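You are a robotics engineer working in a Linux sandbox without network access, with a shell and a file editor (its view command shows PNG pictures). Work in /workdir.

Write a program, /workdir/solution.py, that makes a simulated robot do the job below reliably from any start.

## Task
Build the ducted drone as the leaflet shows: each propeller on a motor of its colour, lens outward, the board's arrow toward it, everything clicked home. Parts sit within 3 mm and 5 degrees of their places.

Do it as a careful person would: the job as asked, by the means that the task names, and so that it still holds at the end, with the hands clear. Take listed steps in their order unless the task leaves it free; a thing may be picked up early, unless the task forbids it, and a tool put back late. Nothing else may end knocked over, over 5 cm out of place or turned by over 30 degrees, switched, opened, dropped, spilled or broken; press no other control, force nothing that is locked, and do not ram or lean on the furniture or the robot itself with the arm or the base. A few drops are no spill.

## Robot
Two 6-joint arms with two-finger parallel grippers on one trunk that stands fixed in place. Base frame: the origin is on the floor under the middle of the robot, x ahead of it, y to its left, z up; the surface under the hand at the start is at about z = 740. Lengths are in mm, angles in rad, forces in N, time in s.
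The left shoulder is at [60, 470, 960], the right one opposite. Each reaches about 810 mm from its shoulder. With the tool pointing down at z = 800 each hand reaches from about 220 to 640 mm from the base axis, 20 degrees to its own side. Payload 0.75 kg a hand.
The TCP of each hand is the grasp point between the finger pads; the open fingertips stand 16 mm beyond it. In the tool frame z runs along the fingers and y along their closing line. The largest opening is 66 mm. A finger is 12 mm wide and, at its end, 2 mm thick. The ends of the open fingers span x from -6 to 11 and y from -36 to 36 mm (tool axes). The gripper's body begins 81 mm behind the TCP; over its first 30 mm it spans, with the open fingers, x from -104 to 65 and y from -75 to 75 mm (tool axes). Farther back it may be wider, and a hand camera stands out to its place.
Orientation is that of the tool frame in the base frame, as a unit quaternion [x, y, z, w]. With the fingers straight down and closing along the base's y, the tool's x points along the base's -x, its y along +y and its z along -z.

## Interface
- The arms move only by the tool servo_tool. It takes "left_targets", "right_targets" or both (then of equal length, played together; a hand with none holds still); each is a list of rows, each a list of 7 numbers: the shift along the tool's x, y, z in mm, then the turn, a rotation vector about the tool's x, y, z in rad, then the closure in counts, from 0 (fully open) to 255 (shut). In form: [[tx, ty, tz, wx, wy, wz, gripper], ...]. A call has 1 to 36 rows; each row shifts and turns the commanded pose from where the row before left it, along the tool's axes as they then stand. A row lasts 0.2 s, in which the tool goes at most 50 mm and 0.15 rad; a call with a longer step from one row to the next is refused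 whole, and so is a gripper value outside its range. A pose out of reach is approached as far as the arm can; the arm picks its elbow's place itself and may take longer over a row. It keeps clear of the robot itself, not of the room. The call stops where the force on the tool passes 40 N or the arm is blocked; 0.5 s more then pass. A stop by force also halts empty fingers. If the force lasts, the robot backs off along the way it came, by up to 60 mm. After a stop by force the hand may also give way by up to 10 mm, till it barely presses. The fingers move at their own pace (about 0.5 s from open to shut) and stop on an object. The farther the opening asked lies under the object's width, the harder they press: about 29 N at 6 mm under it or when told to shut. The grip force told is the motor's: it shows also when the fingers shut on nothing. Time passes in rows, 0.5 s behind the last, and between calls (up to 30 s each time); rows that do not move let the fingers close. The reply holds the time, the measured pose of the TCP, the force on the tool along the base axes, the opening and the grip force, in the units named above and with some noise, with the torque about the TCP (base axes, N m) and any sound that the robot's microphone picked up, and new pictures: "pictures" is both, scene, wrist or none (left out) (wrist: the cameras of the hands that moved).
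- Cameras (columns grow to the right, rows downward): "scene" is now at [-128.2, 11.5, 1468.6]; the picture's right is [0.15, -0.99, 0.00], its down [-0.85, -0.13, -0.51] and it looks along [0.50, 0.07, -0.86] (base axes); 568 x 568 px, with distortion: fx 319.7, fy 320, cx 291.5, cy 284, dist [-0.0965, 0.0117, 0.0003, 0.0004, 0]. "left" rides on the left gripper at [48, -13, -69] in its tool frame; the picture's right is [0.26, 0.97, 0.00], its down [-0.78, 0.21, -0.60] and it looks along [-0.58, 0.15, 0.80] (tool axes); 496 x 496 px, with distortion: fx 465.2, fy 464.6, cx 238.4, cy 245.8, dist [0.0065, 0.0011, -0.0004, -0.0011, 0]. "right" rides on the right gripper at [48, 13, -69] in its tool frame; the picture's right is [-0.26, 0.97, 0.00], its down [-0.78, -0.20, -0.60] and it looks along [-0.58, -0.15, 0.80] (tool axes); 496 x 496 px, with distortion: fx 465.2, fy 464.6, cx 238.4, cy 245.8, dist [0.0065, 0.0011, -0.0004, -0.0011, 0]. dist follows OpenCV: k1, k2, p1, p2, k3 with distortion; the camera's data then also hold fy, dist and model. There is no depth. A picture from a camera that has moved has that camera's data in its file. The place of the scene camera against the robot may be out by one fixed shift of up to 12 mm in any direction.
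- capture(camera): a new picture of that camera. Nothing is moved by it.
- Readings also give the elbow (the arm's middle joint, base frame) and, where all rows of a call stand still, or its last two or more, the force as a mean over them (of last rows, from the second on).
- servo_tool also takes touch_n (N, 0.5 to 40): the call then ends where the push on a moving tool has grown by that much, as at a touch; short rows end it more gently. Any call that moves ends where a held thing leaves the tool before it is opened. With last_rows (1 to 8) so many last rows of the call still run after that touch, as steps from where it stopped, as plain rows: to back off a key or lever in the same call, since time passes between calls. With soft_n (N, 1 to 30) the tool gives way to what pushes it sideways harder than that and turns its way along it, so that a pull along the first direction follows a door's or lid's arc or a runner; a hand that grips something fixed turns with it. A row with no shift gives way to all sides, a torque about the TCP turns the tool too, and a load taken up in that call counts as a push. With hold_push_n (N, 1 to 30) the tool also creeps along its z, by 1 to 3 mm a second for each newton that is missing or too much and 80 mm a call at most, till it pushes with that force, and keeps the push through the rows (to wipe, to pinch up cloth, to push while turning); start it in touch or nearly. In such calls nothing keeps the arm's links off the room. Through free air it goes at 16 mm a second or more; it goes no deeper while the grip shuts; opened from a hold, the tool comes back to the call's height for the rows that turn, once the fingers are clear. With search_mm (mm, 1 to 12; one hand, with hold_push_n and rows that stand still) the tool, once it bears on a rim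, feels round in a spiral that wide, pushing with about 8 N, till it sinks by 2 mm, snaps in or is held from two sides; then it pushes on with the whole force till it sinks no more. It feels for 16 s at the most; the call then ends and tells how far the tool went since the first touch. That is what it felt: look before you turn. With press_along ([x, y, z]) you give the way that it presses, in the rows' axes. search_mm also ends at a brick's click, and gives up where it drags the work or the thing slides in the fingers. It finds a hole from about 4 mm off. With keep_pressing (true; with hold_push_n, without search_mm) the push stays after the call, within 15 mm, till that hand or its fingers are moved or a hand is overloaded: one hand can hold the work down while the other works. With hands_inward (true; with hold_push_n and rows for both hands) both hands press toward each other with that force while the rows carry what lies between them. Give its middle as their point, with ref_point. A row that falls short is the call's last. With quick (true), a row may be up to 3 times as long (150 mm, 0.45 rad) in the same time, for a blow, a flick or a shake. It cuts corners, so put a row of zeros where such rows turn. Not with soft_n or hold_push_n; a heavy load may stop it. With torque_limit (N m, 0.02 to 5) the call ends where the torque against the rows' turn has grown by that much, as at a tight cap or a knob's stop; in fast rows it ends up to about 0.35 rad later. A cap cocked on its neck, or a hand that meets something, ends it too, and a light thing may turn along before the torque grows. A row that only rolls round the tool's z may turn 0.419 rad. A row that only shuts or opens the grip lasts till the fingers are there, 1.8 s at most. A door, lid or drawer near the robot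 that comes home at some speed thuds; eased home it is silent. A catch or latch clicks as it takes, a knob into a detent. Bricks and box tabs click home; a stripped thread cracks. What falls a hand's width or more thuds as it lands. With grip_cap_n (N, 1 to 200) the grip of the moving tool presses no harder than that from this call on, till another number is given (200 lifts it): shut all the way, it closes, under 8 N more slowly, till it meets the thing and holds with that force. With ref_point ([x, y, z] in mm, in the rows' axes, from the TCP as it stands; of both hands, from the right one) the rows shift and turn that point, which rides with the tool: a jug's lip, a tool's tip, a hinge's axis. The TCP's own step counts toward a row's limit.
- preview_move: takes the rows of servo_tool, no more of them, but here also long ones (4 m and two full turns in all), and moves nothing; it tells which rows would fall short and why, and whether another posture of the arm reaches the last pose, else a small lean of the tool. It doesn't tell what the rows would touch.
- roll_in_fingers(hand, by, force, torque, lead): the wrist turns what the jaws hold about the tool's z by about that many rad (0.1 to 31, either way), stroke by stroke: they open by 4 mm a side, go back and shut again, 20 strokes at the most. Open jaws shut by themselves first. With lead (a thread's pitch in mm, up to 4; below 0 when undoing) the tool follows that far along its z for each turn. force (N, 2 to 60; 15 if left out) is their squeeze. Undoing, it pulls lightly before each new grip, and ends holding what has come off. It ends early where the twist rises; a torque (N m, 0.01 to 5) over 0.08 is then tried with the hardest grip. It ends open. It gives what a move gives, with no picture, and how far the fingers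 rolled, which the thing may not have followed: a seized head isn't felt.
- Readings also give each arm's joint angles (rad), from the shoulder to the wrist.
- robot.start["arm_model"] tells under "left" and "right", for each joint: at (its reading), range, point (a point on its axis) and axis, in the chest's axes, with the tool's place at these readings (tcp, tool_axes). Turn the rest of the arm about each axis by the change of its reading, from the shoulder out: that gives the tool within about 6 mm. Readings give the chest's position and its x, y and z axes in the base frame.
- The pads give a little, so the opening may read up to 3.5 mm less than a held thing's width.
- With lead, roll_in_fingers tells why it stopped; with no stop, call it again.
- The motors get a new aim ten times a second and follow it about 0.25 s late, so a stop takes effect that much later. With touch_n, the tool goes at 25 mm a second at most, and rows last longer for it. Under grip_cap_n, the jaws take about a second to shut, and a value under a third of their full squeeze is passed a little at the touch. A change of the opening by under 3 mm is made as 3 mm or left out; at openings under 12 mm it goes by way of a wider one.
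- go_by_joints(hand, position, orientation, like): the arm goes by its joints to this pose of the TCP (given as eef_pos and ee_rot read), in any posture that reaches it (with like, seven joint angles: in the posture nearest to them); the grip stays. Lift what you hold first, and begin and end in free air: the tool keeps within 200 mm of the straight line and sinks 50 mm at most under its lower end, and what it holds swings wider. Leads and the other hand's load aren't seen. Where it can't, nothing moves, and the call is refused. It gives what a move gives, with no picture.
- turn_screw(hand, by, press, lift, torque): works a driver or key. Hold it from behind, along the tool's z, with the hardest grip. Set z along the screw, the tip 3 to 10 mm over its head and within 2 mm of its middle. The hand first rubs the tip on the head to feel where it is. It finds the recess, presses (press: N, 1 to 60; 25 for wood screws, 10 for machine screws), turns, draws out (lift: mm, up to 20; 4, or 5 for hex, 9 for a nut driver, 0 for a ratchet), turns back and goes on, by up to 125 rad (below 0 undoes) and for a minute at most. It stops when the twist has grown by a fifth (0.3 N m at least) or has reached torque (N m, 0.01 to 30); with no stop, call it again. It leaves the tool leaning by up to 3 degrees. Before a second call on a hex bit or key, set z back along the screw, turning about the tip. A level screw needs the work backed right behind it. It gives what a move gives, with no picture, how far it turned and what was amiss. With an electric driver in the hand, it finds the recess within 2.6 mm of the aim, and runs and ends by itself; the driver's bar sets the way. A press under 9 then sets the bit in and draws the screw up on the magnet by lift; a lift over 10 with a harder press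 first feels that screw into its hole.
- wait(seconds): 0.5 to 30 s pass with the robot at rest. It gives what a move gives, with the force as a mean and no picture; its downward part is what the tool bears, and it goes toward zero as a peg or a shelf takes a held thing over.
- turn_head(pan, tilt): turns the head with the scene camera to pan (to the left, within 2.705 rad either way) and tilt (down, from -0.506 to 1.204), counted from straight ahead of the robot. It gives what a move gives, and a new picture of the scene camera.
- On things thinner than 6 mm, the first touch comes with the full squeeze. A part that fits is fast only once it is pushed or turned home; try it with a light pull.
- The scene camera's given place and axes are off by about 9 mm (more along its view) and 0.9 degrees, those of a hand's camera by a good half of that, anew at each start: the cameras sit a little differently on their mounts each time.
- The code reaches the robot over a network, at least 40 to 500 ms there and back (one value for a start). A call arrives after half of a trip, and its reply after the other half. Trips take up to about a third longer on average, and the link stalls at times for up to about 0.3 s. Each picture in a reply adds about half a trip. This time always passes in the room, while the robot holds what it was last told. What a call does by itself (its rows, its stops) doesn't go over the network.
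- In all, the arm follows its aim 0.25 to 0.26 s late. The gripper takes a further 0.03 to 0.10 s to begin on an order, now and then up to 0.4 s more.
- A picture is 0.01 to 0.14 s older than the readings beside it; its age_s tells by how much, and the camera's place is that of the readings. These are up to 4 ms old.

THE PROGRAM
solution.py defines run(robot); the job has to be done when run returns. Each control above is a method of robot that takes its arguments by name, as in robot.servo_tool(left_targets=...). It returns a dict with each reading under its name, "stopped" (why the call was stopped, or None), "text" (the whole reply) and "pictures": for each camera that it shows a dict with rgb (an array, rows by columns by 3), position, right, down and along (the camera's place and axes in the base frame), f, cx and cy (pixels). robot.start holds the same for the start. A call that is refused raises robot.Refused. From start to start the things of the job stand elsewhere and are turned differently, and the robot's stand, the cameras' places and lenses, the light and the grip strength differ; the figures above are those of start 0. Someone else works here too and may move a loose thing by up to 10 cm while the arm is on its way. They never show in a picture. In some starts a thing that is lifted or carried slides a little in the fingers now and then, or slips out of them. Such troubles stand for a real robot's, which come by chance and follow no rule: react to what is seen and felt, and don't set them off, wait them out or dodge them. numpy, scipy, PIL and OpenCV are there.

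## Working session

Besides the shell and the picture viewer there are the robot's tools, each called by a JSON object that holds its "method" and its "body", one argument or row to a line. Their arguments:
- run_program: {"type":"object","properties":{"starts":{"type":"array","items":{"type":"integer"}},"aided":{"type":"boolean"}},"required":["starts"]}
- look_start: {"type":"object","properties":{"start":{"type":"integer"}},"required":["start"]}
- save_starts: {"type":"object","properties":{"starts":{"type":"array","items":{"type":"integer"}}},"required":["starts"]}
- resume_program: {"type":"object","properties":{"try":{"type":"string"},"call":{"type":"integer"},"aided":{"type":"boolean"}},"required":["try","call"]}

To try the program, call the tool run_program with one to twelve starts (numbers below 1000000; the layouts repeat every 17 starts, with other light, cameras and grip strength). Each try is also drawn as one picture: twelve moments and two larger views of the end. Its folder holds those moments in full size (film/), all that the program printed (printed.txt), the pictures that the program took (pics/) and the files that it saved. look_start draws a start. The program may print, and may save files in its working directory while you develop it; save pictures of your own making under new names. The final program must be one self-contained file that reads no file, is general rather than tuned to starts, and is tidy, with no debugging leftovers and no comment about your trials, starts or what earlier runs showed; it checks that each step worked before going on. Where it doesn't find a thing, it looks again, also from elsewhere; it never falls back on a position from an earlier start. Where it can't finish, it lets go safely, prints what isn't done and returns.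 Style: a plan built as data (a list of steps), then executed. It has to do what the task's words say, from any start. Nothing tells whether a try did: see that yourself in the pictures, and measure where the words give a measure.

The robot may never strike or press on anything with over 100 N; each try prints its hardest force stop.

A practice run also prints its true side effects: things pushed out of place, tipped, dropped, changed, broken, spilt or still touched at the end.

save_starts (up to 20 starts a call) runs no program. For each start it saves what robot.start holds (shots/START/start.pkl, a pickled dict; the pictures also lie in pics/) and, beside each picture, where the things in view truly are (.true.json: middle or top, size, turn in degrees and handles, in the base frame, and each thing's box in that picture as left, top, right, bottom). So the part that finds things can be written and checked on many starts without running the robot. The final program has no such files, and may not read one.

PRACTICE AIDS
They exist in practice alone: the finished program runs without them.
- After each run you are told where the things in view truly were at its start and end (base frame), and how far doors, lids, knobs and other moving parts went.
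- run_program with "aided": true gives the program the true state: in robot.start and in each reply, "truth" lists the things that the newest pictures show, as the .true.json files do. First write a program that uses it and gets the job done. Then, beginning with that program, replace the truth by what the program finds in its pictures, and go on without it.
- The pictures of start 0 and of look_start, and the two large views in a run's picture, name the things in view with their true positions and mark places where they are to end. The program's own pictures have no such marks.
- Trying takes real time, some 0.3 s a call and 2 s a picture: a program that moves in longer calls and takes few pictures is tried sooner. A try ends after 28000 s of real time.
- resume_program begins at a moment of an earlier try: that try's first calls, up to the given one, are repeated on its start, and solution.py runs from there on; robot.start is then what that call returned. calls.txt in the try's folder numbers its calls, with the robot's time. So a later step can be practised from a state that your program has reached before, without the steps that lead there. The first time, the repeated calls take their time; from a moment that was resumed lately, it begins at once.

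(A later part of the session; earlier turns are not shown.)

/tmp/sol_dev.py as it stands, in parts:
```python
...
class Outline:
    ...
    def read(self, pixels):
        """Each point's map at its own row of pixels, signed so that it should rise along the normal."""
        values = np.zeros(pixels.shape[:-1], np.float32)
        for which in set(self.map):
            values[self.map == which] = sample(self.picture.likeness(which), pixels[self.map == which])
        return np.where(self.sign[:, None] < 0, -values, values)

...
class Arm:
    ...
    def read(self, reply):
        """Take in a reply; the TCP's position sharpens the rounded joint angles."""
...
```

View /workdir/v/boards.png

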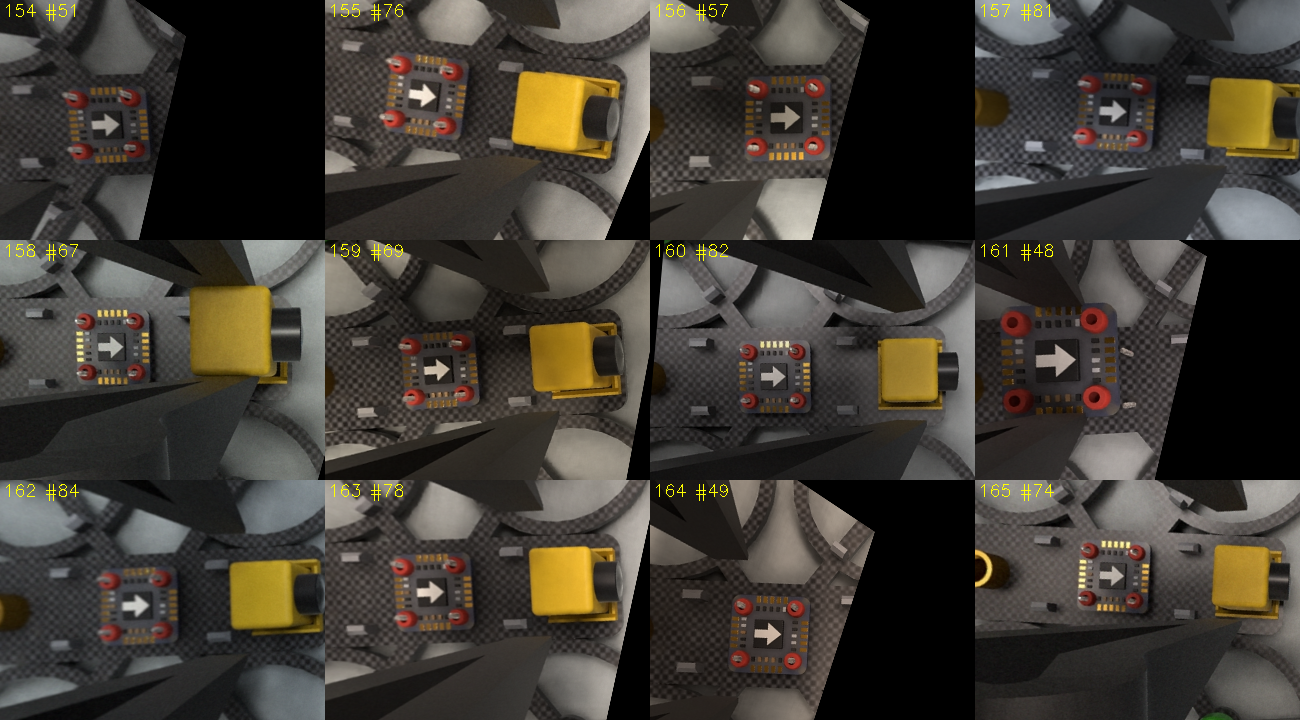

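{"method": "run_program", "body": {
  "starts": [166,167,168,169,170,171,172,173,174,175,176,177]
}}

```text
start 166: the program ran to its end; ended at 954 s after 342 calls; force stops 0; side effects: none; picture: runs/035_start166/film.png
truly, at the start (base frame, mm): ducted drone chassis middle [532.0, 47.0, 753.0], turned 16.0 degrees; flight board middle [454.0, -150.0, 756.0], turned -90.0 degrees; duct middle [378.0, 394.0, 757.0], turned -87.0 degrees; small green propeller middle [338.0, -160.0, 758.0], turned -90.0 degrees; duct middle [496.0, 400.0, 757.0], turned -87.0 degrees; small pink propeller middle [386.0, -160.0, 758.0], turned -90.0 degrees; duct middle [384.0, 276.0, 757.0], turned -87.0 degrees; small pink propeller middle [338.0, -264.0, 758.0], turned -90.0 degrees; duct middle [502.0, 282.0, 757.0], turned -87.0 degrees; small green propeller middle [386.0, -264.0, 758.0], turned -90.0 degrees; nose camera middle [468.0, -219.0, 758.0], turned -110.0 degrees; tail antenna middle [293.0, -111.0, 748.0], turned 175.0 degrees; canopy middle [534.0, -164.0, 758.0], turned -90.0 degrees; clip-in battery middle [713.0, -215.0, 752.0], turned 16.0 degrees; small parts tray middle [450.0, -212.0, 749.0], turned -90.0 degrees; duct tray middle [440.0, 338.0, 745.0], turned -87.0 degrees
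truly, at the end (base frame, mm): ducted drone chassis middle [325.0, 18.0, 753.0], turned -7.0 degrees; duct middle [394.0, 57.0, 759.0], turned 150.0 degrees; small green propeller middle [394.0, 57.0, 764.0], turned -126.0 degrees; duct middle [383.0, -36.0, 759.0], turned 132.0 degrees; small pink propeller middle [383.0, -36.0, 764.0], turned -128.0 degrees; duct middle [267.0, 73.0, 759.0], turned -34.0 degrees; small pink propeller middle [267.0, 73.0, 764.0], turned -113.0 degrees; duct middle [256.0, -21.0, 759.0], turned -50.0 degrees; small green propeller middle [256.0, -21.0, 764.0], turned -127.0 degrees; nose camera middle [318.0, -42.0, 760.0], turned -7.0 degrees; tail antenna middle [332.0, 74.0, 775.0], turned 119.0 degrees; canopy middle [325.0, 18.0, 760.0], turned -7.0 degrees; clip-in battery middle [325.0, 18.0, 778.0], turned -7.0 degrees; duct tray middle [440.0, 338.0, 745.0], turned -87.0 degrees; small parts tray middle [449.0, -211.0, 749.0], turned -90.0 degrees
Setback on the way to slide the chassis within easy reach: the chassis is not where it was
Setback on the way to fit the flight board: the chassis is not where it was
The drone is built.

start 167: the program ran to its end; ended at 1082 s after 360 calls; force stops 0; side effects: none; picture: runs/035_start167/film.png
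truly, at the start (base frame, mm): ducted drone chassis middle [481.0, -10.0, 753.0], turned -99.0 degrees; flight board middle [454.0, -200.0, 756.0], turned -90.0 degrees; duct middle [387.0, 328.0, 757.0], turned -87.0 degrees; small green propeller middle [338.0, -210.0, 758.0], turned -90.0 degrees; duct middle [505.0, 333.0, 757.0], turned -87.0 degrees; small pink propeller middle [386.0, -210.0, 758.0], turned -90.0 degrees; duct middle [372.0, 209.0, 757.0], turned -117.0 degrees; small pink propeller middle [338.0, -314.0, 758.0], turned -90.0 degrees; duct middle [510.0, 216.0, 757.0], turned -87.0 degrees; small green propeller middle [386.0, -314.0, 758.0], turned -90.0 degrees; nose camera middle [282.0, -271.0, 753.0], turned -144.0 degrees; tail antenna middle [474.0, -387.0, 748.0], turned -111.0 degrees; canopy middle [541.0, -290.0, 758.0], turned -37.0 degrees; clip-in battery middle [711.0, -300.0, 752.0], turned 111.0 degrees; small parts tray middle [450.0, -262.0, 749.0], turned -90.0 degrees; duct tray middle [448.0, 272.0, 745.0], turned -87.0 degrees
truly, at the end (base frame, mm): ducted drone chassis middle [351.0, 5.0, 753.0], turned -84.0 degrees; duct middle [405.0, -55.0, 759.0], turned 145.0 degrees; small green propeller middle [405.0, -55.0, 764.0], turned -128.0 degrees; duct middle [311.0, -64.0, 759.0], turned 171.0 degrees; small pink propeller middle [311.0, -64.0, 764.0], turned -116.0 degrees; duct middle [392.0, 73.0, 759.0], turned 169.0 degrees; small pink propeller middle [392.0, 73.0, 764.0], turned -132.0 degrees; duct middle [298.0, 63.0, 759.0], turned -107.0 degrees; small green propeller middle [298.0, 63.0, 764.0], turned -114.0 degrees; nose camera middle [291.0, -2.0, 760.0], turned -84.0 degrees; tail antenna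 middle [407.0, 10.0, 775.0], turned 10.0 degrees; canopy middle [351.0, 4.0, 760.0], turned -84.0 degrees; clip-in battery middle [351.0, 4.0, 779.0], turned 96.0 degrees; small parts tray middle [452.0, -261.0, 749.0], turned -90.0 degrees; duct tray middle [448.0, 272.0, 745.0], turned -87.0 degrees
The drone is built.

start 168: the program ran to its end; ended at 848 s after 344 calls; force stops 0; side effects: none; picture: runs/035_start168/film.png
truly, at the start (base frame, mm): ducted drone chassis middle [516.0, 13.0, 753.0], turned 163.0 degrees; flight board middle [445.0, -198.0, 756.0], turned -88.0 degrees; duct middle [392.0, 411.0, 757.0], turned -94.0 degrees; small green propeller middle [330.0, -213.0, 758.0], turned -88.0 degrees; duct middle [509.0, 403.0, 757.0], turned -94.0 degrees; small pink propeller middle [378.0, -211.0, 758.0], turned -88.0 degrees; duct middle [384.0, 293.0, 757.0], turned -94.0 degrees; small pink propeller middle [334.0, -317.0, 758.0], turned -88.0 degrees; duct middle [501.0, 285.0, 757.0], turned -94.0 degrees; small green propeller middle [382.0, -315.0, 758.0], turned -88.0 degrees; nose camera middle [444.0, -264.0, 758.0], turned -88.0 degrees; tail antenna middle [454.0, -302.0, 753.0], turned 11.0 degrees; canopy middle [651.0, -228.0, 753.0], turned -167.0 degrees; clip-in battery middle [528.0, -263.0, 757.0], turned 129.0 degrees; small parts tray middle [444.0, -260.0, 749.0], turned -88.0 degrees; duct tray middle [446.0, 348.0, 745.0], turned -94.0 degrees
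truly, at the end (base frame, mm): ducted drone chassis middle [378.0, -11.0, 753.0], turned 118.0 degrees; duct middle [307.0, 24.0, 759.0], turned -138.0 degrees; small green propeller middle [307.0, 24.0, 764.0], turned -122.0 degrees; duct middle [390.0, 68.0, 759.0], turned -156.0 degrees; small pink propeller middle [367.0, -89.0, 764.0], turned -138.0 degrees; duct middle [367.0, -89.0, 759.0], turned 159.0 degrees; small pink propeller middle [390.0, 68.0, 764.0], turned 57.0 degrees; duct middle [450.0, -45.0, 759.0], turned -156.0 degrees; small green propeller middle [450.0, -45.0, 764.0], turned -136.0 degrees; nose camera middle [432.0, 18.0, 760.0], turned 118.0 degrees; tail antenna middle [329.0, -37.0, 775.0], turned -1.0 degrees; canopy middle [378.0, -10.0, 760.0], turned 118.0 degrees; clip-in battery middle [378.0, -11.0, 778.0], turned 119.0 degrees; duct tray middle [446.0, 348.0, 745.0], turned -94.0 degrees; small parts tray middle [444.0, -260.0, 749.0], turned -87.0 degrees
The drone is built.

start 169: the program ran to its end; ended at 969 s after 355 calls; force stops 0; side effects: none; picture: runs/035_start169/film.png
truly, at the start (base frame, mm): ducted drone chassis middle [455.0, 94.0, 753.0], turned -98.0 degrees; flight board middle [404.0, -100.0, 756.0], turned -90.0 degrees; duct middle [317.0, 435.0, 757.0], turned 81.0 degrees; small green propeller middle [288.0, -110.0, 758.0], turned -90.0 degrees; duct middle [450.0, 419.0, 757.0], turned -88.0 degrees; small pink propeller middle [336.0, -110.0, 758.0], turned -90.0 degrees; duct middle [336.0, 297.0, 757.0], turned -88.0 degrees; small pink propeller middle [288.0, -214.0, 758.0], turned -90.0 degrees; duct middle [454.0, 301.0, 757.0], turned -88.0 degrees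; small green propeller middle [336.0, -214.0, 758.0], turned -90.0 degrees; nose camera middle [241.0, -288.0, 753.0], turned 7.0 degrees; tail antenna middle [455.0, -158.0, 753.0], turned -47.0 degrees; canopy middle [484.0, -114.0, 758.0], turned -90.0 degrees; clip-in battery middle [609.0, -136.0, 752.0], turned -8.0 degrees; small parts tray middle [400.0, -162.0, 749.0], turned -90.0 degrees; duct tray middle [393.0, 358.0, 745.0], turned -88.0 degrees
truly, at the end (base frame, mm): ducted drone chassis middle [317.0, 77.0, 753.0], turned -69.0 degrees; duct middle [384.0, 34.0, 759.0], turned 109.0 degrees; small green propeller middle [384.0, 34.0, 764.0], turned -129.0 degrees; duct middle [296.0, 1.0, 759.0], turned -88.0 degrees; small pink propeller middle [296.0, 1.0, 764.0], turned -131.0 degrees; duct middle [338.0, 154.0, 759.0], turned -170.0 degrees; small pink propeller middle [338.0, 154.0, 764.0], turned -114.0 degrees; duct middle [250.0, 120.0, 759.0], turned 22.0 degrees; small green propeller middle [250.0, 120.0, 764.0], turned 126.0 degrees; nose camera middle [260.0, 56.0, 760.0], turned -69.0 degrees; tail antenna middle [369.0, 97.0, 775.0], turned -39.0 degrees; canopy middle [317.0, 77.0, 760.0], turned -69.0 degrees; clip-in battery middle [317.0, 77.0, 778.0], turned 111.0 degrees; duct tray middle [393.0, 358.0, 745.0], turned -88.0 degrees; small parts tray middle [400.0, -162.0, 749.0], turned -90.0 degrees
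The drone is built.

start 170: the program ran to its end; ended at 1049 s after 364 calls; force stops 0; side effects: none; picture: runs/035_start170/film.png
truly, at the start (base frame, mm): ducted drone chassis middle [485.0, 48.0, 753.0], turned -91.0 degrees; flight board middle [445.0, -141.0, 756.0], turned -90.0 degrees; duct middle [401.0, 405.0, 757.0], turned -107.0 degrees; small green propeller middle [330.0, -151.0, 758.0], turned -90.0 degrees; duct middle [514.0, 371.0, 757.0], turned -107.0 degrees; small pink propeller middle [378.0, -151.0, 758.0], turned -90.0 degrees; duct middle [367.0, 293.0, 757.0], turned -107.0 degrees; small pink propeller middle [330.0, -255.0, 758.0], turned -90.0 degrees; duct middle [480.0, 258.0, 757.0], turned -107.0 degrees; small green propeller middle [378.0, -255.0, 758.0], turned -90.0 degrees; nose camera middle [442.0, -207.0, 758.0], turned -90.0 degrees; tail antenna middle [295.0, -133.0, 753.0], turned 77.0 degrees; canopy middle [519.0, -172.0, 758.0], turned 88.0 degrees; clip-in battery middle [552.0, -239.0, 757.0], turned -164.0 degrees; small parts tray middle [442.0, -203.0, 749.0], turned -90.0 degrees; duct tray middle [441.0, 332.0, 745.0], turned -107.0 degrees
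truly, at the end (base frame, mm): ducted drone chassis middle [315.0, 26.0, 753.0], turned -91.0 degrees; duct middle [361.0, -39.0, 759.0], turned 133.0 degrees; small green propeller middle [361.0, -39.0, 764.0], turned -134.0 degrees; duct middle [267.0, -38.0, 759.0], turned -19.0 degrees; small pink propeller middle [267.0, -38.0, 764.0], turned -122.0 degrees; duct middle [363.0, 89.0, 759.0], turned -50.0 degrees; small pink propeller middle [363.0, 89.0, 764.0], turned -138.0 degrees; duct middle [269.0, 90.0, 759.0], turned -19.0 degrees; small green propeller middle [269.0, 90.0, 764.0], turned -90.0 degrees; nose camera middle [254.0, 26.0, 760.0], turned -91.0 degrees; tail antenna middle [371.0, 24.0, 775.0], turned -162.0 degrees; canopy middle [315.0, 25.0, 760.0], turned 89.0 degrees; clip-in battery middle [315.0, 25.0, 778.0], turned 89.0 degrees; duct tray middle [441.0, 332.0, 745.0], turned -107.0 degrees; small parts tray middle [441.0, -203.0, 749.0], turned -90.0 degrees
The drone is built.

start 171: the program ran to its end; ended at 1041 s after 358 calls; force stops 0; side effects: none; picture: runs/035_start171/film.png
truly, at the start (base frame, mm): ducted drone chassis middle [432.0, 104.0, 753.0], turned -92.0 degrees; flight board middle [416.0, -102.0, 756.0], turned -98.0 degrees; duct middle [335.0, 424.0, 757.0], turned -92.0 degrees; small green propeller middle [300.0, -95.0, 758.0], turned -98.0 degrees; duct middle [446.0, 413.0, 757.0], turned 167.0 degrees; small pink propeller middle [347.0, -102.0, 758.0], turned -98.0 degrees; duct middle [335.0, 286.0, 757.0], turned 173.0 degrees; small pink propeller middle [285.0, -198.0, 758.0], turned -98.0 degrees; duct middle [448.0, 301.0, 757.0], turned -92.0 degrees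; small green propeller middle [333.0, -205.0, 758.0], turned -98.0 degrees; nose camera middle [410.0, -188.0, 758.0], turned 128.0 degrees; tail antenna middle [388.0, -32.0, 748.0], turned 101.0 degrees; canopy middle [481.0, -162.0, 758.0], turned -6.0 degrees; clip-in battery middle [499.0, -244.0, 757.0], turned 88.0 degrees; duct tray middle [392.0, 363.0, 745.0], turned -92.0 degrees; small parts tray middle [403.0, -163.0, 749.0], turned -98.0 degrees
truly, at the end (base frame, mm): ducted drone chassis middle [324.0, 96.0, 753.0], turned -46.0 degrees; duct middle [246.0, 109.0, 759.0], turned -56.0 degrees; small green propeller middle [403.0, 83.0, 764.0], turned -58.0 degrees; duct middle [336.0, 17.0, 759.0], turned 107.0 degrees; small pink propeller middle [336.0, 17.0, 764.0], turned -122.0 degrees; duct middle [313.0, 174.0, 759.0], turned 109.0 degrees; small pink propeller middle [313.0, 174.0, 764.0], turned -165.0 degrees; duct middle [403.0, 83.0, 759.0], turned -75.0 degrees; small green propeller middle [246.0, 109.0, 764.0], turned 135.0 degrees; nose camera middle [281.0, 53.0, 760.0], turned -45.0 degrees; tail antenna middle [365.0, 135.0, 775.0], turned 18.0 degrees; canopy middle [325.0, 96.0, 760.0], turned -46.0 degrees; clip-in battery middle [325.0, 96.0, 778.0], turned 134.0 degrees; duct tray middle [391.0, 361.0, 745.0], turned -92.0 degrees; small parts tray middle [404.0, -162.0, 749.0], turned -98.0 degrees
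The drone is built.

start 172: the program ran to its end; ended at 1267 s after 343 calls; force stops 0; side effects: none; picture: runs/035_start172/film.png
truly, at the start (base frame, mm): ducted drone chassis middle [426.0, 54.0, 753.0], turned -81.0 degrees; flight board middle [403.0, -160.0, 756.0], turned -93.0 degrees; duct middle [338.0, 418.0, 757.0], turned -95.0 degrees; small green propeller middle [287.0, -164.0, 758.0], turned -93.0 degrees; duct middle [455.0, 408.0, 757.0], turned -95.0 degrees; small pink propeller middle [335.0, -167.0, 758.0], turned -93.0 degrees; duct middle [311.0, 300.0, 757.0], turned -118.0 degrees; small pink propeller middle [282.0, -268.0, 758.0], turned -93.0 degrees; duct middle [445.0, 291.0, 757.0], turned -95.0 degrees; small green propeller middle [330.0, -270.0, 758.0], turned -93.0 degrees; nose camera middle [454.0, -275.0, 758.0], turned -175.0 degrees; tail antenna middle [348.0, -91.0, 748.0], turned -87.0 degrees; canopy middle [498.0, -165.0, 758.0], turned -135.0 degrees; clip-in battery middle [570.0, -286.0, 752.0], turned -55.0 degrees; small parts tray middle [396.0, -222.0, 749.0], turned -93.0 degrees; duct tray middle [392.0, 355.0, 745.0], turned -95.0 degrees
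truly, at the end (base frame, mm): ducted drone chassis middle [326.0, 37.0, 753.0], turned -83.0 degrees; duct middle [380.0, -21.0, 759.0], turned 107.0 degrees; small green propeller middle [380.0, -21.0, 764.0], turned -128.0 degrees; duct middle [287.0, -32.0, 759.0], turned -12.0 degrees; small pink propeller middle [365.0, 106.0, 764.0], turned -129.0 degrees; duct middle [365.0, 106.0, 759.0], turned 173.0 degrees; small pink propeller middle [287.0, -32.0, 764.0], turned -114.0 degrees; duct middle [272.0, 95.0, 759.0], turned 2.0 degrees; small green propeller middle [272.0, 95.0, 764.0], turned -112.0 degrees; nose camera middle [266.0, 30.0, 760.0], turned -83.0 degrees; tail antenna middle [382.0, 43.0, 775.0], turned 142.0 degrees; canopy middle [326.0, 37.0, 760.0], turned 97.0 degrees; clip-in battery middle [326.0, 37.0, 778.0], turned 96.0 degrees; duct tray middle [392.0, 355.0, 745.0], turned -95.0 degrees; small parts tray middle [395.0, -223.0, 749.0], turned -93.0 degrees
Setback on the way to fit the canopy: the canopy is not where it was
The drone is built.

start 173: the program ran to its end; ended at 963 s after 351 calls; force stops 0; side effects: none; picture: runs/035_start173/film.png
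truly, at the start (base frame, mm): ducted drone chassis middle [553.0, 49.0, 753.0], turned 21.0 degrees; flight board middle [485.0, -157.0, 756.0], turned -79.0 degrees; duct middle [436.0, 411.0, 757.0], turned -95.0 degrees; small green propeller middle [373.0, -187.0, 758.0], turned -79.0 degrees; duct middle [553.0, 400.0, 757.0], turned -95.0 degrees; small pink propeller middle [420.0, -179.0, 758.0], turned -79.0 degrees; duct middle [438.0, 286.0, 757.0], turned -100.0 degrees; small pink propeller middle [392.0, -290.0, 758.0], turned -79.0 degrees; duct middle [542.0, 282.0, 757.0], turned -95.0 degrees; small green propeller middle [439.0, -281.0, 758.0], turned -79.0 degrees; nose camera middle [527.0, -118.0, 758.0], turned 107.0 degrees; tail antenna middle [469.0, -111.0, 754.0], turned 51.0 degrees; canopy middle [566.0, -155.0, 758.0], turned -79.0 degrees; clip-in battery middle [612.0, -266.0, 757.0], turned -125.0 degrees; small parts tray middle [493.0, -218.0, 749.0], turned -79.0 degrees; duct tray middle [489.0, 347.0, 745.0], turned -95.0 degrees
truly, at the end (base frame, mm): ducted drone chassis middle [390.0, -9.0, 753.0], turned 6.0 degrees; duct middle [449.0, 45.0, 759.0], turned 151.0 degrees; small green propeller middle [449.0, 45.0, 764.0], turned -128.0 degrees; duct middle [460.0, -49.0, 759.0], turned 118.0 degrees; small pink propeller middle [460.0, -49.0, 764.0], turned -130.0 degrees; duct middle [322.0, 30.0, 759.0], turned -138.0 degrees; small pink propeller middle [322.0, 30.0, 764.0], turned -115.0 degrees; duct middle [332.0, -63.0, 759.0], turned -178.0 degrees; small green propeller middle [332.0, -63.0, 764.0], turned -128.0 degrees; nose camera middle [398.0, -69.0, 760.0], turned 6.0 degrees; tail antenna middle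 [384.0, 47.0, 775.0], turned -137.0 degrees; canopy middle [391.0, -9.0, 760.0], turned 6.0 degrees; clip-in battery middle [391.0, -9.0, 778.0], turned 6.0 degrees; duct tray middle [489.0, 347.0, 745.0], turned -95.0 degrees; small parts tray middle [493.0, -218.0, 749.0], turned -79.0 degrees
The drone is built.

start 174: the program ran to its end; ended at 1012 s after 346 calls; force stops 0; side effects: none; picture: runs/035_start174/film.png
truly, at the start (base frame, mm): ducted drone chassis middle [519.0, -21.0, 753.0], turned 26.0 degrees; flight board middle [441.0, -230.0, 756.0], turned -91.0 degrees; duct middle [361.0, 316.0, 757.0], turned 38.0 degrees; small green propeller middle [325.0, -238.0, 758.0], turned -91.0 degrees; duct middle [495.0, 318.0, 757.0], turned -89.0 degrees; small pink propeller middle [373.0, -239.0, 758.0], turned -91.0 degrees; duct middle [380.0, 197.0, 757.0], turned -89.0 degrees; small pink propeller middle [324.0, -342.0, 758.0], turned -91.0 degrees; duct middle [498.0, 200.0, 757.0], turned -89.0 degrees; small green propeller middle [372.0, -343.0, 758.0], turned -91.0 degrees; nose camera middle [478.0, -295.0, 758.0], turned -31.0 degrees; tail antenna middle [382.0, -411.0, 752.0], turned -72.0 degrees; canopy middle [641.0, -245.0, 753.0], turned -173.0 degrees; clip-in battery middle [529.0, -276.0, 757.0], turned -1.0 degrees; small parts tray middle [436.0, -291.0, 749.0], turned -91.0 degrees; duct tray middle [437.0, 257.0, 745.0], turned -89.0 degrees
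truly, at the end (base frame, mm): ducted drone chassis middle [343.0, -8.0, 753.0], turned -5.0 degrees; duct middle [411.0, 33.0, 759.0], turned -68.0 degrees; small green propeller middle [411.0, 33.0, 764.0], turned -124.0 degrees; duct middle [403.0, -60.0, 759.0], turned 99.0 degrees; small pink propeller middle [403.0, -60.0, 764.0], turned -126.0 degrees; duct middle [283.0, 44.0, 759.0], turned -19.0 degrees; small pink propeller middle [283.0, 44.0, 764.0], turned -111.0 degrees; duct middle [276.0, -50.0, 759.0], turned 150.0 degrees; small green propeller middle [276.0, -50.0, 764.0], turned -124.0 degrees; nose camera middle [338.0, -69.0, 760.0], turned -4.0 degrees; tail antenna middle [348.0, 47.0, 775.0], turned 109.0 degrees; canopy middle [343.0, -8.0, 760.0], turned 175.0 degrees; clip-in battery middle [343.0, -9.0, 779.0], turned -5.0 degrees; small parts tray middle [437.0, -291.0, 749.0], turned -91.0 degrees; duct tray middle [437.0, 257.0, 745.0], turned -89.0 degrees
The drone is built.

start 175: the program ran to its end; ended at 938 s after 388 calls; force stops 0; side effects: none; picture: runs/035_start175/film.png
truly, at the start (base frame, mm): ducted drone chassis middle [510.0, -33.0, 753.0], turned -153.0 degrees; flight board middle [458.0, -287.0, 756.0], turned -91.0 degrees; duct middle [394.0, 311.0, 757.0], turned -95.0 degrees; small green propeller middle [342.0, -295.0, 758.0], turned -91.0 degrees; duct middle [512.0, 301.0, 757.0], turned -95.0 degrees; small pink propeller middle [390.0, -296.0, 758.0], turned -91.0 degrees; duct middle [385.0, 193.0, 757.0], turned -95.0 degrees; small pink propeller middle [341.0, -399.0, 758.0], turned -91.0 degrees; duct middle [503.0, 184.0, 757.0], turned -95.0 degrees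; small green propeller middle [389.0, -400.0, 758.0], turned -91.0 degrees; nose camera middle [476.0, -346.0, 758.0], turned -79.0 degrees; tail antenna middle [278.0, -259.0, 748.0], turned -174.0 degrees; canopy middle [538.0, -303.0, 758.0], turned -91.0 degrees; clip-in battery middle [562.0, -366.0, 757.0], turned 139.0 degrees; small parts tray middle [453.0, -349.0, 749.0], turned -91.0 degrees; duct tray middle [449.0, 247.0, 745.0], turned -95.0 degrees
truly, at the end (base frame, mm): ducted drone chassis middle [351.0, 9.0, 753.0], turned 177.0 degrees; duct middle [284.0, -34.0, 759.0], turned 129.0 degrees; small green propeller middle [284.0, -34.0, 764.0], turned -122.0 degrees; duct middle [289.0, 59.0, 759.0], turned -50.0 degrees; small pink propeller middle [289.0, 59.0, 764.0], turned -110.0 degrees; duct middle [412.0, -41.0, 759.0], turned 154.0 degrees; small pink propeller middle [412.0, -41.0, 764.0], turned -124.0 degrees; duct middle [417.0, 52.0, 759.0], turned -38.0 degrees; small green propeller middle [417.0, 52.0, 764.0], turned -122.0 degrees; nose camera middle [354.0, 70.0, 760.0], turned 177.0 degrees; tail antenna middle [347.0, -47.0, 775.0], turned -114.0 degrees; canopy middle [350.0, 9.0, 760.0], turned -3.0 degrees; clip-in battery middle [350.0, 9.0, 778.0], turned 177.0 degrees; small parts tray middle [452.0, -350.0, 749.0], turned -91.0 degrees; duct tray middle [449.0, 247.0, 745.0], turned -95.0 degrees
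The drone is built.

start 176: the program ran to its end; ended at 1039 s after 357 calls; force stops 0; side effects: none; picture: runs/035_start176/film.png
truly, at the start (base frame, mm): ducted drone chassis middle [479.0, 36.0, 753.0], turned 2.0 degrees; flight board middle [437.0, -189.0, 756.0], turned -88.0 degrees; duct middle [383.0, 373.0, 757.0], turned -86.0 degrees; small green propeller middle [322.0, -202.0, 758.0], turned -88.0 degrees; duct middle [501.0, 381.0, 757.0], turned -86.0 degrees; small pink propeller middle [370.0, -201.0, 758.0], turned -88.0 degrees; duct middle [391.0, 256.0, 757.0], turned -86.0 degrees; small pink propeller middle [325.0, -306.0, 758.0], turned -88.0 degrees; duct middle [509.0, 263.0, 757.0], turned -86.0 degrees; small green propeller middle [373.0, -305.0, 758.0], turned -88.0 degrees; nose camera middle [457.0, -274.0, 758.0], turned 180.0 degrees; tail antenna middle [289.0, -329.0, 753.0], turned -179.0 degrees; canopy middle [518.0, -201.0, 758.0], turned -88.0 degrees; clip-in battery middle [548.0, -273.0, 757.0], turned 35.0 degrees; small parts tray middle [435.0, -251.0, 749.0], turned -88.0 degrees; duct tray middle [446.0, 318.0, 745.0], turned -86.0 degrees
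truly, at the end (base frame, mm): ducted drone chassis middle [350.0, -3.0, 753.0], turned 4.0 degrees; duct middle [411.0, 48.0, 759.0], turned 174.0 degrees; small green propeller middle [411.0, 48.0, 764.0], turned -132.0 degrees; duct middle [417.0, -46.0, 759.0], turned 91.0 degrees; small pink propeller middle [417.0, -46.0, 764.0], turned -133.0 degrees; duct middle [284.0, 40.0, 759.0], turned -6.0 degrees; small pink propeller middle [284.0, 40.0, 764.0], turned -118.0 degrees; duct middle [290.0, -54.0, 759.0], turned 159.0 degrees; small green propeller middle [290.0, -54.0, 764.0], turned -115.0 degrees; nose camera middle [354.0, -64.0, 760.0], turned 3.0 degrees; tail antenna middle [347.0, 53.0, 775.0], turned 146.0 degrees; canopy middle [350.0, -3.0, 760.0], turned 4.0 degrees; clip-in battery middle [350.0, -3.0, 778.0], turned -176.0 degrees; duct tray middle [446.0, 318.0, 745.0], turned -86.0 degrees; small parts tray middle [437.0, -250.0, 749.0], turned -88.0 degrees
The drone is built.

start 177: the program ran to its end; ended at 1058 s after 390 calls; force stops 1, the hardest at 40 N; side effects: none; picture: runs/035_start177/film.png
truly, at the start (base frame, mm): ducted drone chassis middle [537.0, 36.0, 753.0], turned 180.0 degrees; flight board middle [496.0, -164.0, 756.0], turned -95.0 degrees; duct middle [428.0, 390.0, 757.0], turned 172.0 degrees; small green propeller middle [380.0, -164.0, 758.0], turned -95.0 degrees; duct middle [548.0, 373.0, 757.0], turned -100.0 degrees; small pink propeller middle [427.0, -168.0, 758.0], turned -95.0 degrees; duct middle [444.0, 255.0, 757.0], turned -92.0 degrees; small pink propeller middle [371.0, -267.0, 758.0], turned -95.0 degrees; duct middle [562.0, 252.0, 757.0], turned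 -92.0 degrees; small green propeller middle [418.0, -272.0, 758.0], turned -95.0 degrees; nose camera middle [487.0, -229.0, 758.0], turned -95.0 degrees; tail antenna middle [482.0, -92.0, 748.0], turned -81.0 degrees; canopy middle [575.0, -150.0, 758.0], turned 90.0 degrees; clip-in battery middle [671.0, -134.0, 752.0], turned -15.0 degrees; small parts tray middle [487.0, -225.0, 749.0], turned -95.0 degrees
truly, at the end (base frame, mm): ducted drone chassis middle [395.0, 15.0, 753.0], turned -178.0 degrees; duct middle [332.0, -34.0, 759.0], turned 105.0 degrees; small green propeller middle [332.0, -34.0, 764.0], turned -117.0 degrees; duct middle [329.0, 60.0, 759.0], turned -156.0 degrees; small pink propeller middle [329.0, 60.0, 764.0], turned -119.0 degrees; duct middle [460.0, -30.0, 759.0], turned 45.0 degrees; small pink propeller middle [460.0, -30.0, 764.0], turned -134.0 degrees; duct middle [456.0, 64.0, 759.0], turned 167.0 degrees; small green propeller middle [456.0, 64.0, 764.0], turned -133.0 degrees; nose camera middle [392.0, 76.0, 760.0], turned -177.0 degrees; tail antenna middle [396.0, -41.0, 775.0], turned -75.0 degrees; canopy middle [394.0, 15.0, 760.0], turned -178.0 degrees; clip-in battery middle [394.0, 15.0, 778.0], turned 2.0 degrees; duct tray middle [504.0, 313.0, 745.0], turned -91.0 degrees; small parts tray middle [487.0, -226.0, 749.0], turned -94.0 degrees
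Setback on the way to fit duct 2: the duct 2 did not click
The drone is built.
```

```bash
cd /workdir && python - <<'EOF'
s=open('t40.py').read()
a=s.index('E={'); b=s.index('}\ntiles')
E='''E={
166:((325,18,-7),[(394,57),(383,-36),(267,73),(256,-21)],[(394,57),(256,-21)],[(383,-36),(267,73)],(318,-42,-7),(332,74),(325,18,-7),(325,18,-7)),
167:((351,5,-84),[(405,-55),(311,-64),(392,73),(298,63)],[(405,-55),(298,63)],[(311,-64),(392,73)],(291,-2,-84),(407,10),(351,4,-84),(351,4,96)),
168:((378,-11,118),[(307,24),(390,68),(367,-89),(450,-45)],[(307,24),(450,-45)],[(367,-89),(390,68)],(432,18,118),(329,-37),(378,-10,118),(378,-11,119)),
169:((317,77,-69),[(384,34),(296,1),(338,154),(250,120)],[(384,34),(250,120)],[(296,1),(338,154)],(260,56,-69),(369,97),(317,77,-69),(317,77,111)),
170:((315,26,-91),[(361,-39),(267,-38),(363,89),(269,90)],[(361,-39),(269,90)],[(267,-38),(363,89)],(254,26,-91),(371,24),(315,25,89),(315,25,89)),
171:((324,96,-46),[(246,109),(336,17),(313,174),(403,83)],[(403,83),(246,109)],[(336,17),(313,174)],(281,53,-45),(365,135),(325,96,-46),(325,96,134)),
172:((326,37,-83),[(380,-21),(287,-32),(365,106),(272,95)],[(380,-21),(272,95)],[(365,106),(287,-32)],(266,30,-83),(382,43),(326,37,97),(326,37,96)),
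173:((390,-9,6),[(449,45),(460,-49),(322,30),(332,-63)],[(449,45),(332,-63)],[(460,-49),(322,30)],(398,-69,6),(384,47),(391,-9,6),(391,-9,6)),
174:((343,-8,-5),[(411,33),(403,-60),(283,44),(276,-50)],[(411,33),(276,-50)],[(403,-60),(283,44)],(338,-69,-4),(348,47),(343,-8,175),(343,-9,-5)),
175:((351,9,177),[(284,-34),(289,59),(412,-41),(417,52)],[(284,-34),(417,52)],[(289,59),(412,-41)],(354,70,177),(347,-47),(350,9,-3),(350,9,177)),
176:((350,-3,4),[(411,48),(417,-46),(284,40),(290,-54)],[(411,48),(290,-54)],[(417,-46),(284,40)],(354,-64,3),(347,53),(350,-3,4),(350,-3,-176)),
177:((395,15,-178),[(332,-34),(329,60),(460,-30),(456,64)],[(332,-34),(456,64)],[(329,60),(460,-30)],(392,76,-177),(396,-41),(394,15,-178),(394,15,2)),
'''
open('t41.py','w').write((s[:a]+E+s[b:]).replace('034_','035_'))
EOF
python t41.py; cat pv.py; for s in 166 172 177; do ls runs/035_start$s/pics | grep scene.png | tr '\n' ' '; echo; grep -v "servo_tool$" runs/035_start$s/calls.txt | tr '\n' ';'; echo; done
```

```text
166 largest offset 0.7 mm, largest turn 0 deg
167 largest offset 1.4 mm, largest turn 0 deg
168 largest offset 1.0 mm, largest turn 1 deg
169 largest offset 0.9 mm, largest turn 0 deg
170 largest offset 1.1 mm, largest turn 0 deg
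171 largest offset 1.4 mm, largest turn 1 deg
172 largest offset 0.9 mm, largest turn 1 deg
173 largest offset 1.8 mm, largest turn 0 deg
174 largest offset 1.1 mm, largest turn 1 deg
175 largest offset 1.1 mm, largest turn 0 deg
176 largest offset 1.3 mm, largest turn 1 deg
177 largest offset 1.3 mm, largest turn 1 deg
"""pv.py run call[,call..] [cols size]: sheet of the pictures that these calls returned."""
import sys,replay,numpy as np
R=replay.Replay(sys.argv[1]); ims=[];lab=[]
for c in sys.argv[2].split(','):
    i=int(c)-1
    for k,p in R.reply(i)['pictures'].items():
        ims.append((255*(p['rgb']/255)**0.7).astype(np.uint8)); lab.append('%s %s'%(c,k))
replay.sheet(ims,int(sys.argv[3]) if len(sys.argv)>3 else 3,int(sys.argv[4]) if len(sys.argv)>4 else 420,lab)
000_scene.png 003_scene.png 055_scene.png 
1 2.3 s go_by_joints;2 4.8 s go_by_joints;3 6.0 s turn_head;42 205.5 s capture;
000_scene.png 004_scene.png 
1 2.2 s go_by_joints;2 5.2 s go_by_joints;3 6.8 s turn_head;
000_scene.png 004_scene.png 
1 2.5 s go_by_joints;2 5.2 s go_by_joints;3 6.5 s turn_head;282 705.0 s go_by_joints;
```

View /workdir/v/boards.png

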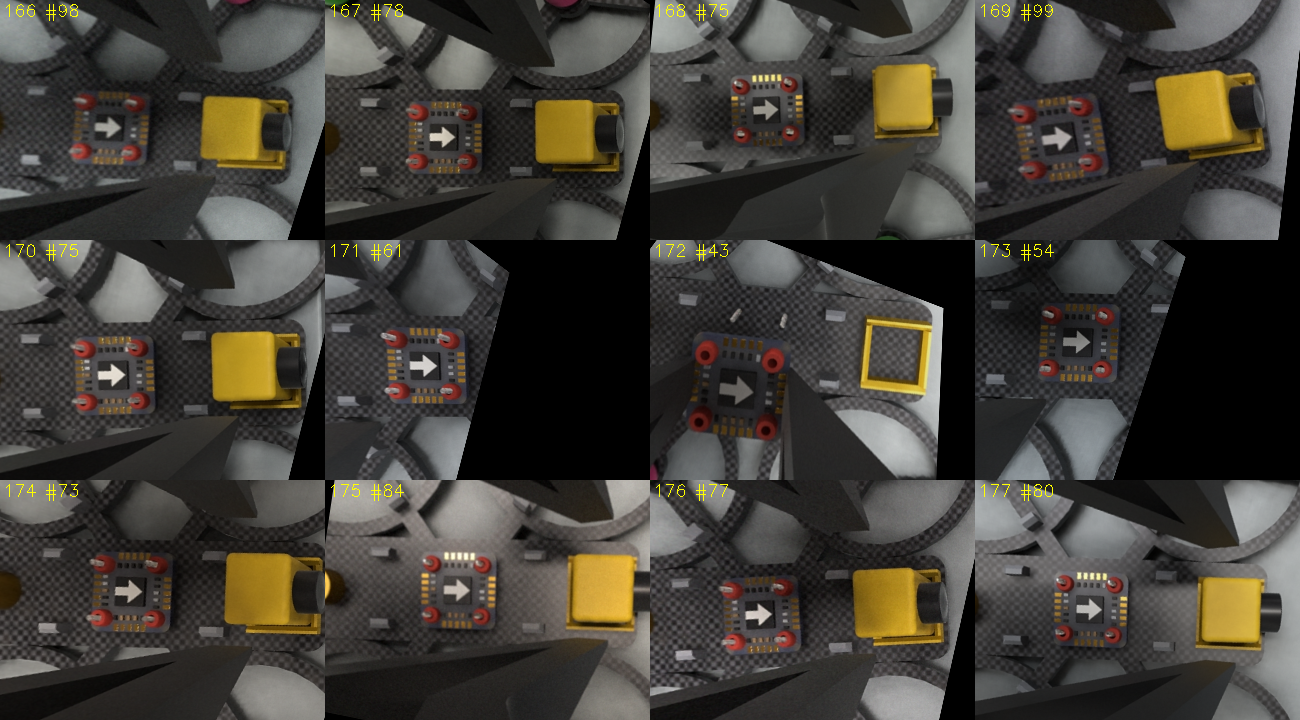

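```bash
cd /workdir && cat > t42.py <<'EOF'
"""t42.py folder first last out: sheet of a run's pictures"""
import sys,glob,cv2,numpy as np
d,a,b,out=sys.argv[1],int(sys.argv[2]),int(sys.argv[3]),sys.argv[4]; size=int(sys.argv[5]) if len(sys.argv)>5 else 220
t=[]
for f in sorted(glob.glob(f'runs/{d}/pics/*.png')):
    n=f.split('/')[-1][:-4]
    if a<=int(n[:3])<=b:
        im=cv2.resize((255*(cv2.imread(f)/255)**0.7).astype(np.uint8),(size,size),interpolation=cv2.INTER_AREA); cv2.putText(im,n,(3,14),0,.45,(0,255,255),1); t.append(im)
c=1320//size
t+=[t[0]*0]*(-len(t)%c)
cv2.imwrite(out,np.vstack([np.hstack(t[i:i+c]) for i in range(0,len(t),c)]))
EOF
python t42.py 035_start166 22 62 v/a.png; python t42.py 035_start172 78 118 v/b.png; python t42.py 035_start177 258 298 v/c.png; ls -la v/a.png v/b.png v/c.png
```

```text
-rw-r--r-- 1 agent agent 1619802 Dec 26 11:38 v/a.png
-rw-r--r-- 1 agent agent 1506679 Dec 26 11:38 v/b.png
-rw-r--r-- 1 agent agent 1418531 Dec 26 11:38 v/c.png
```

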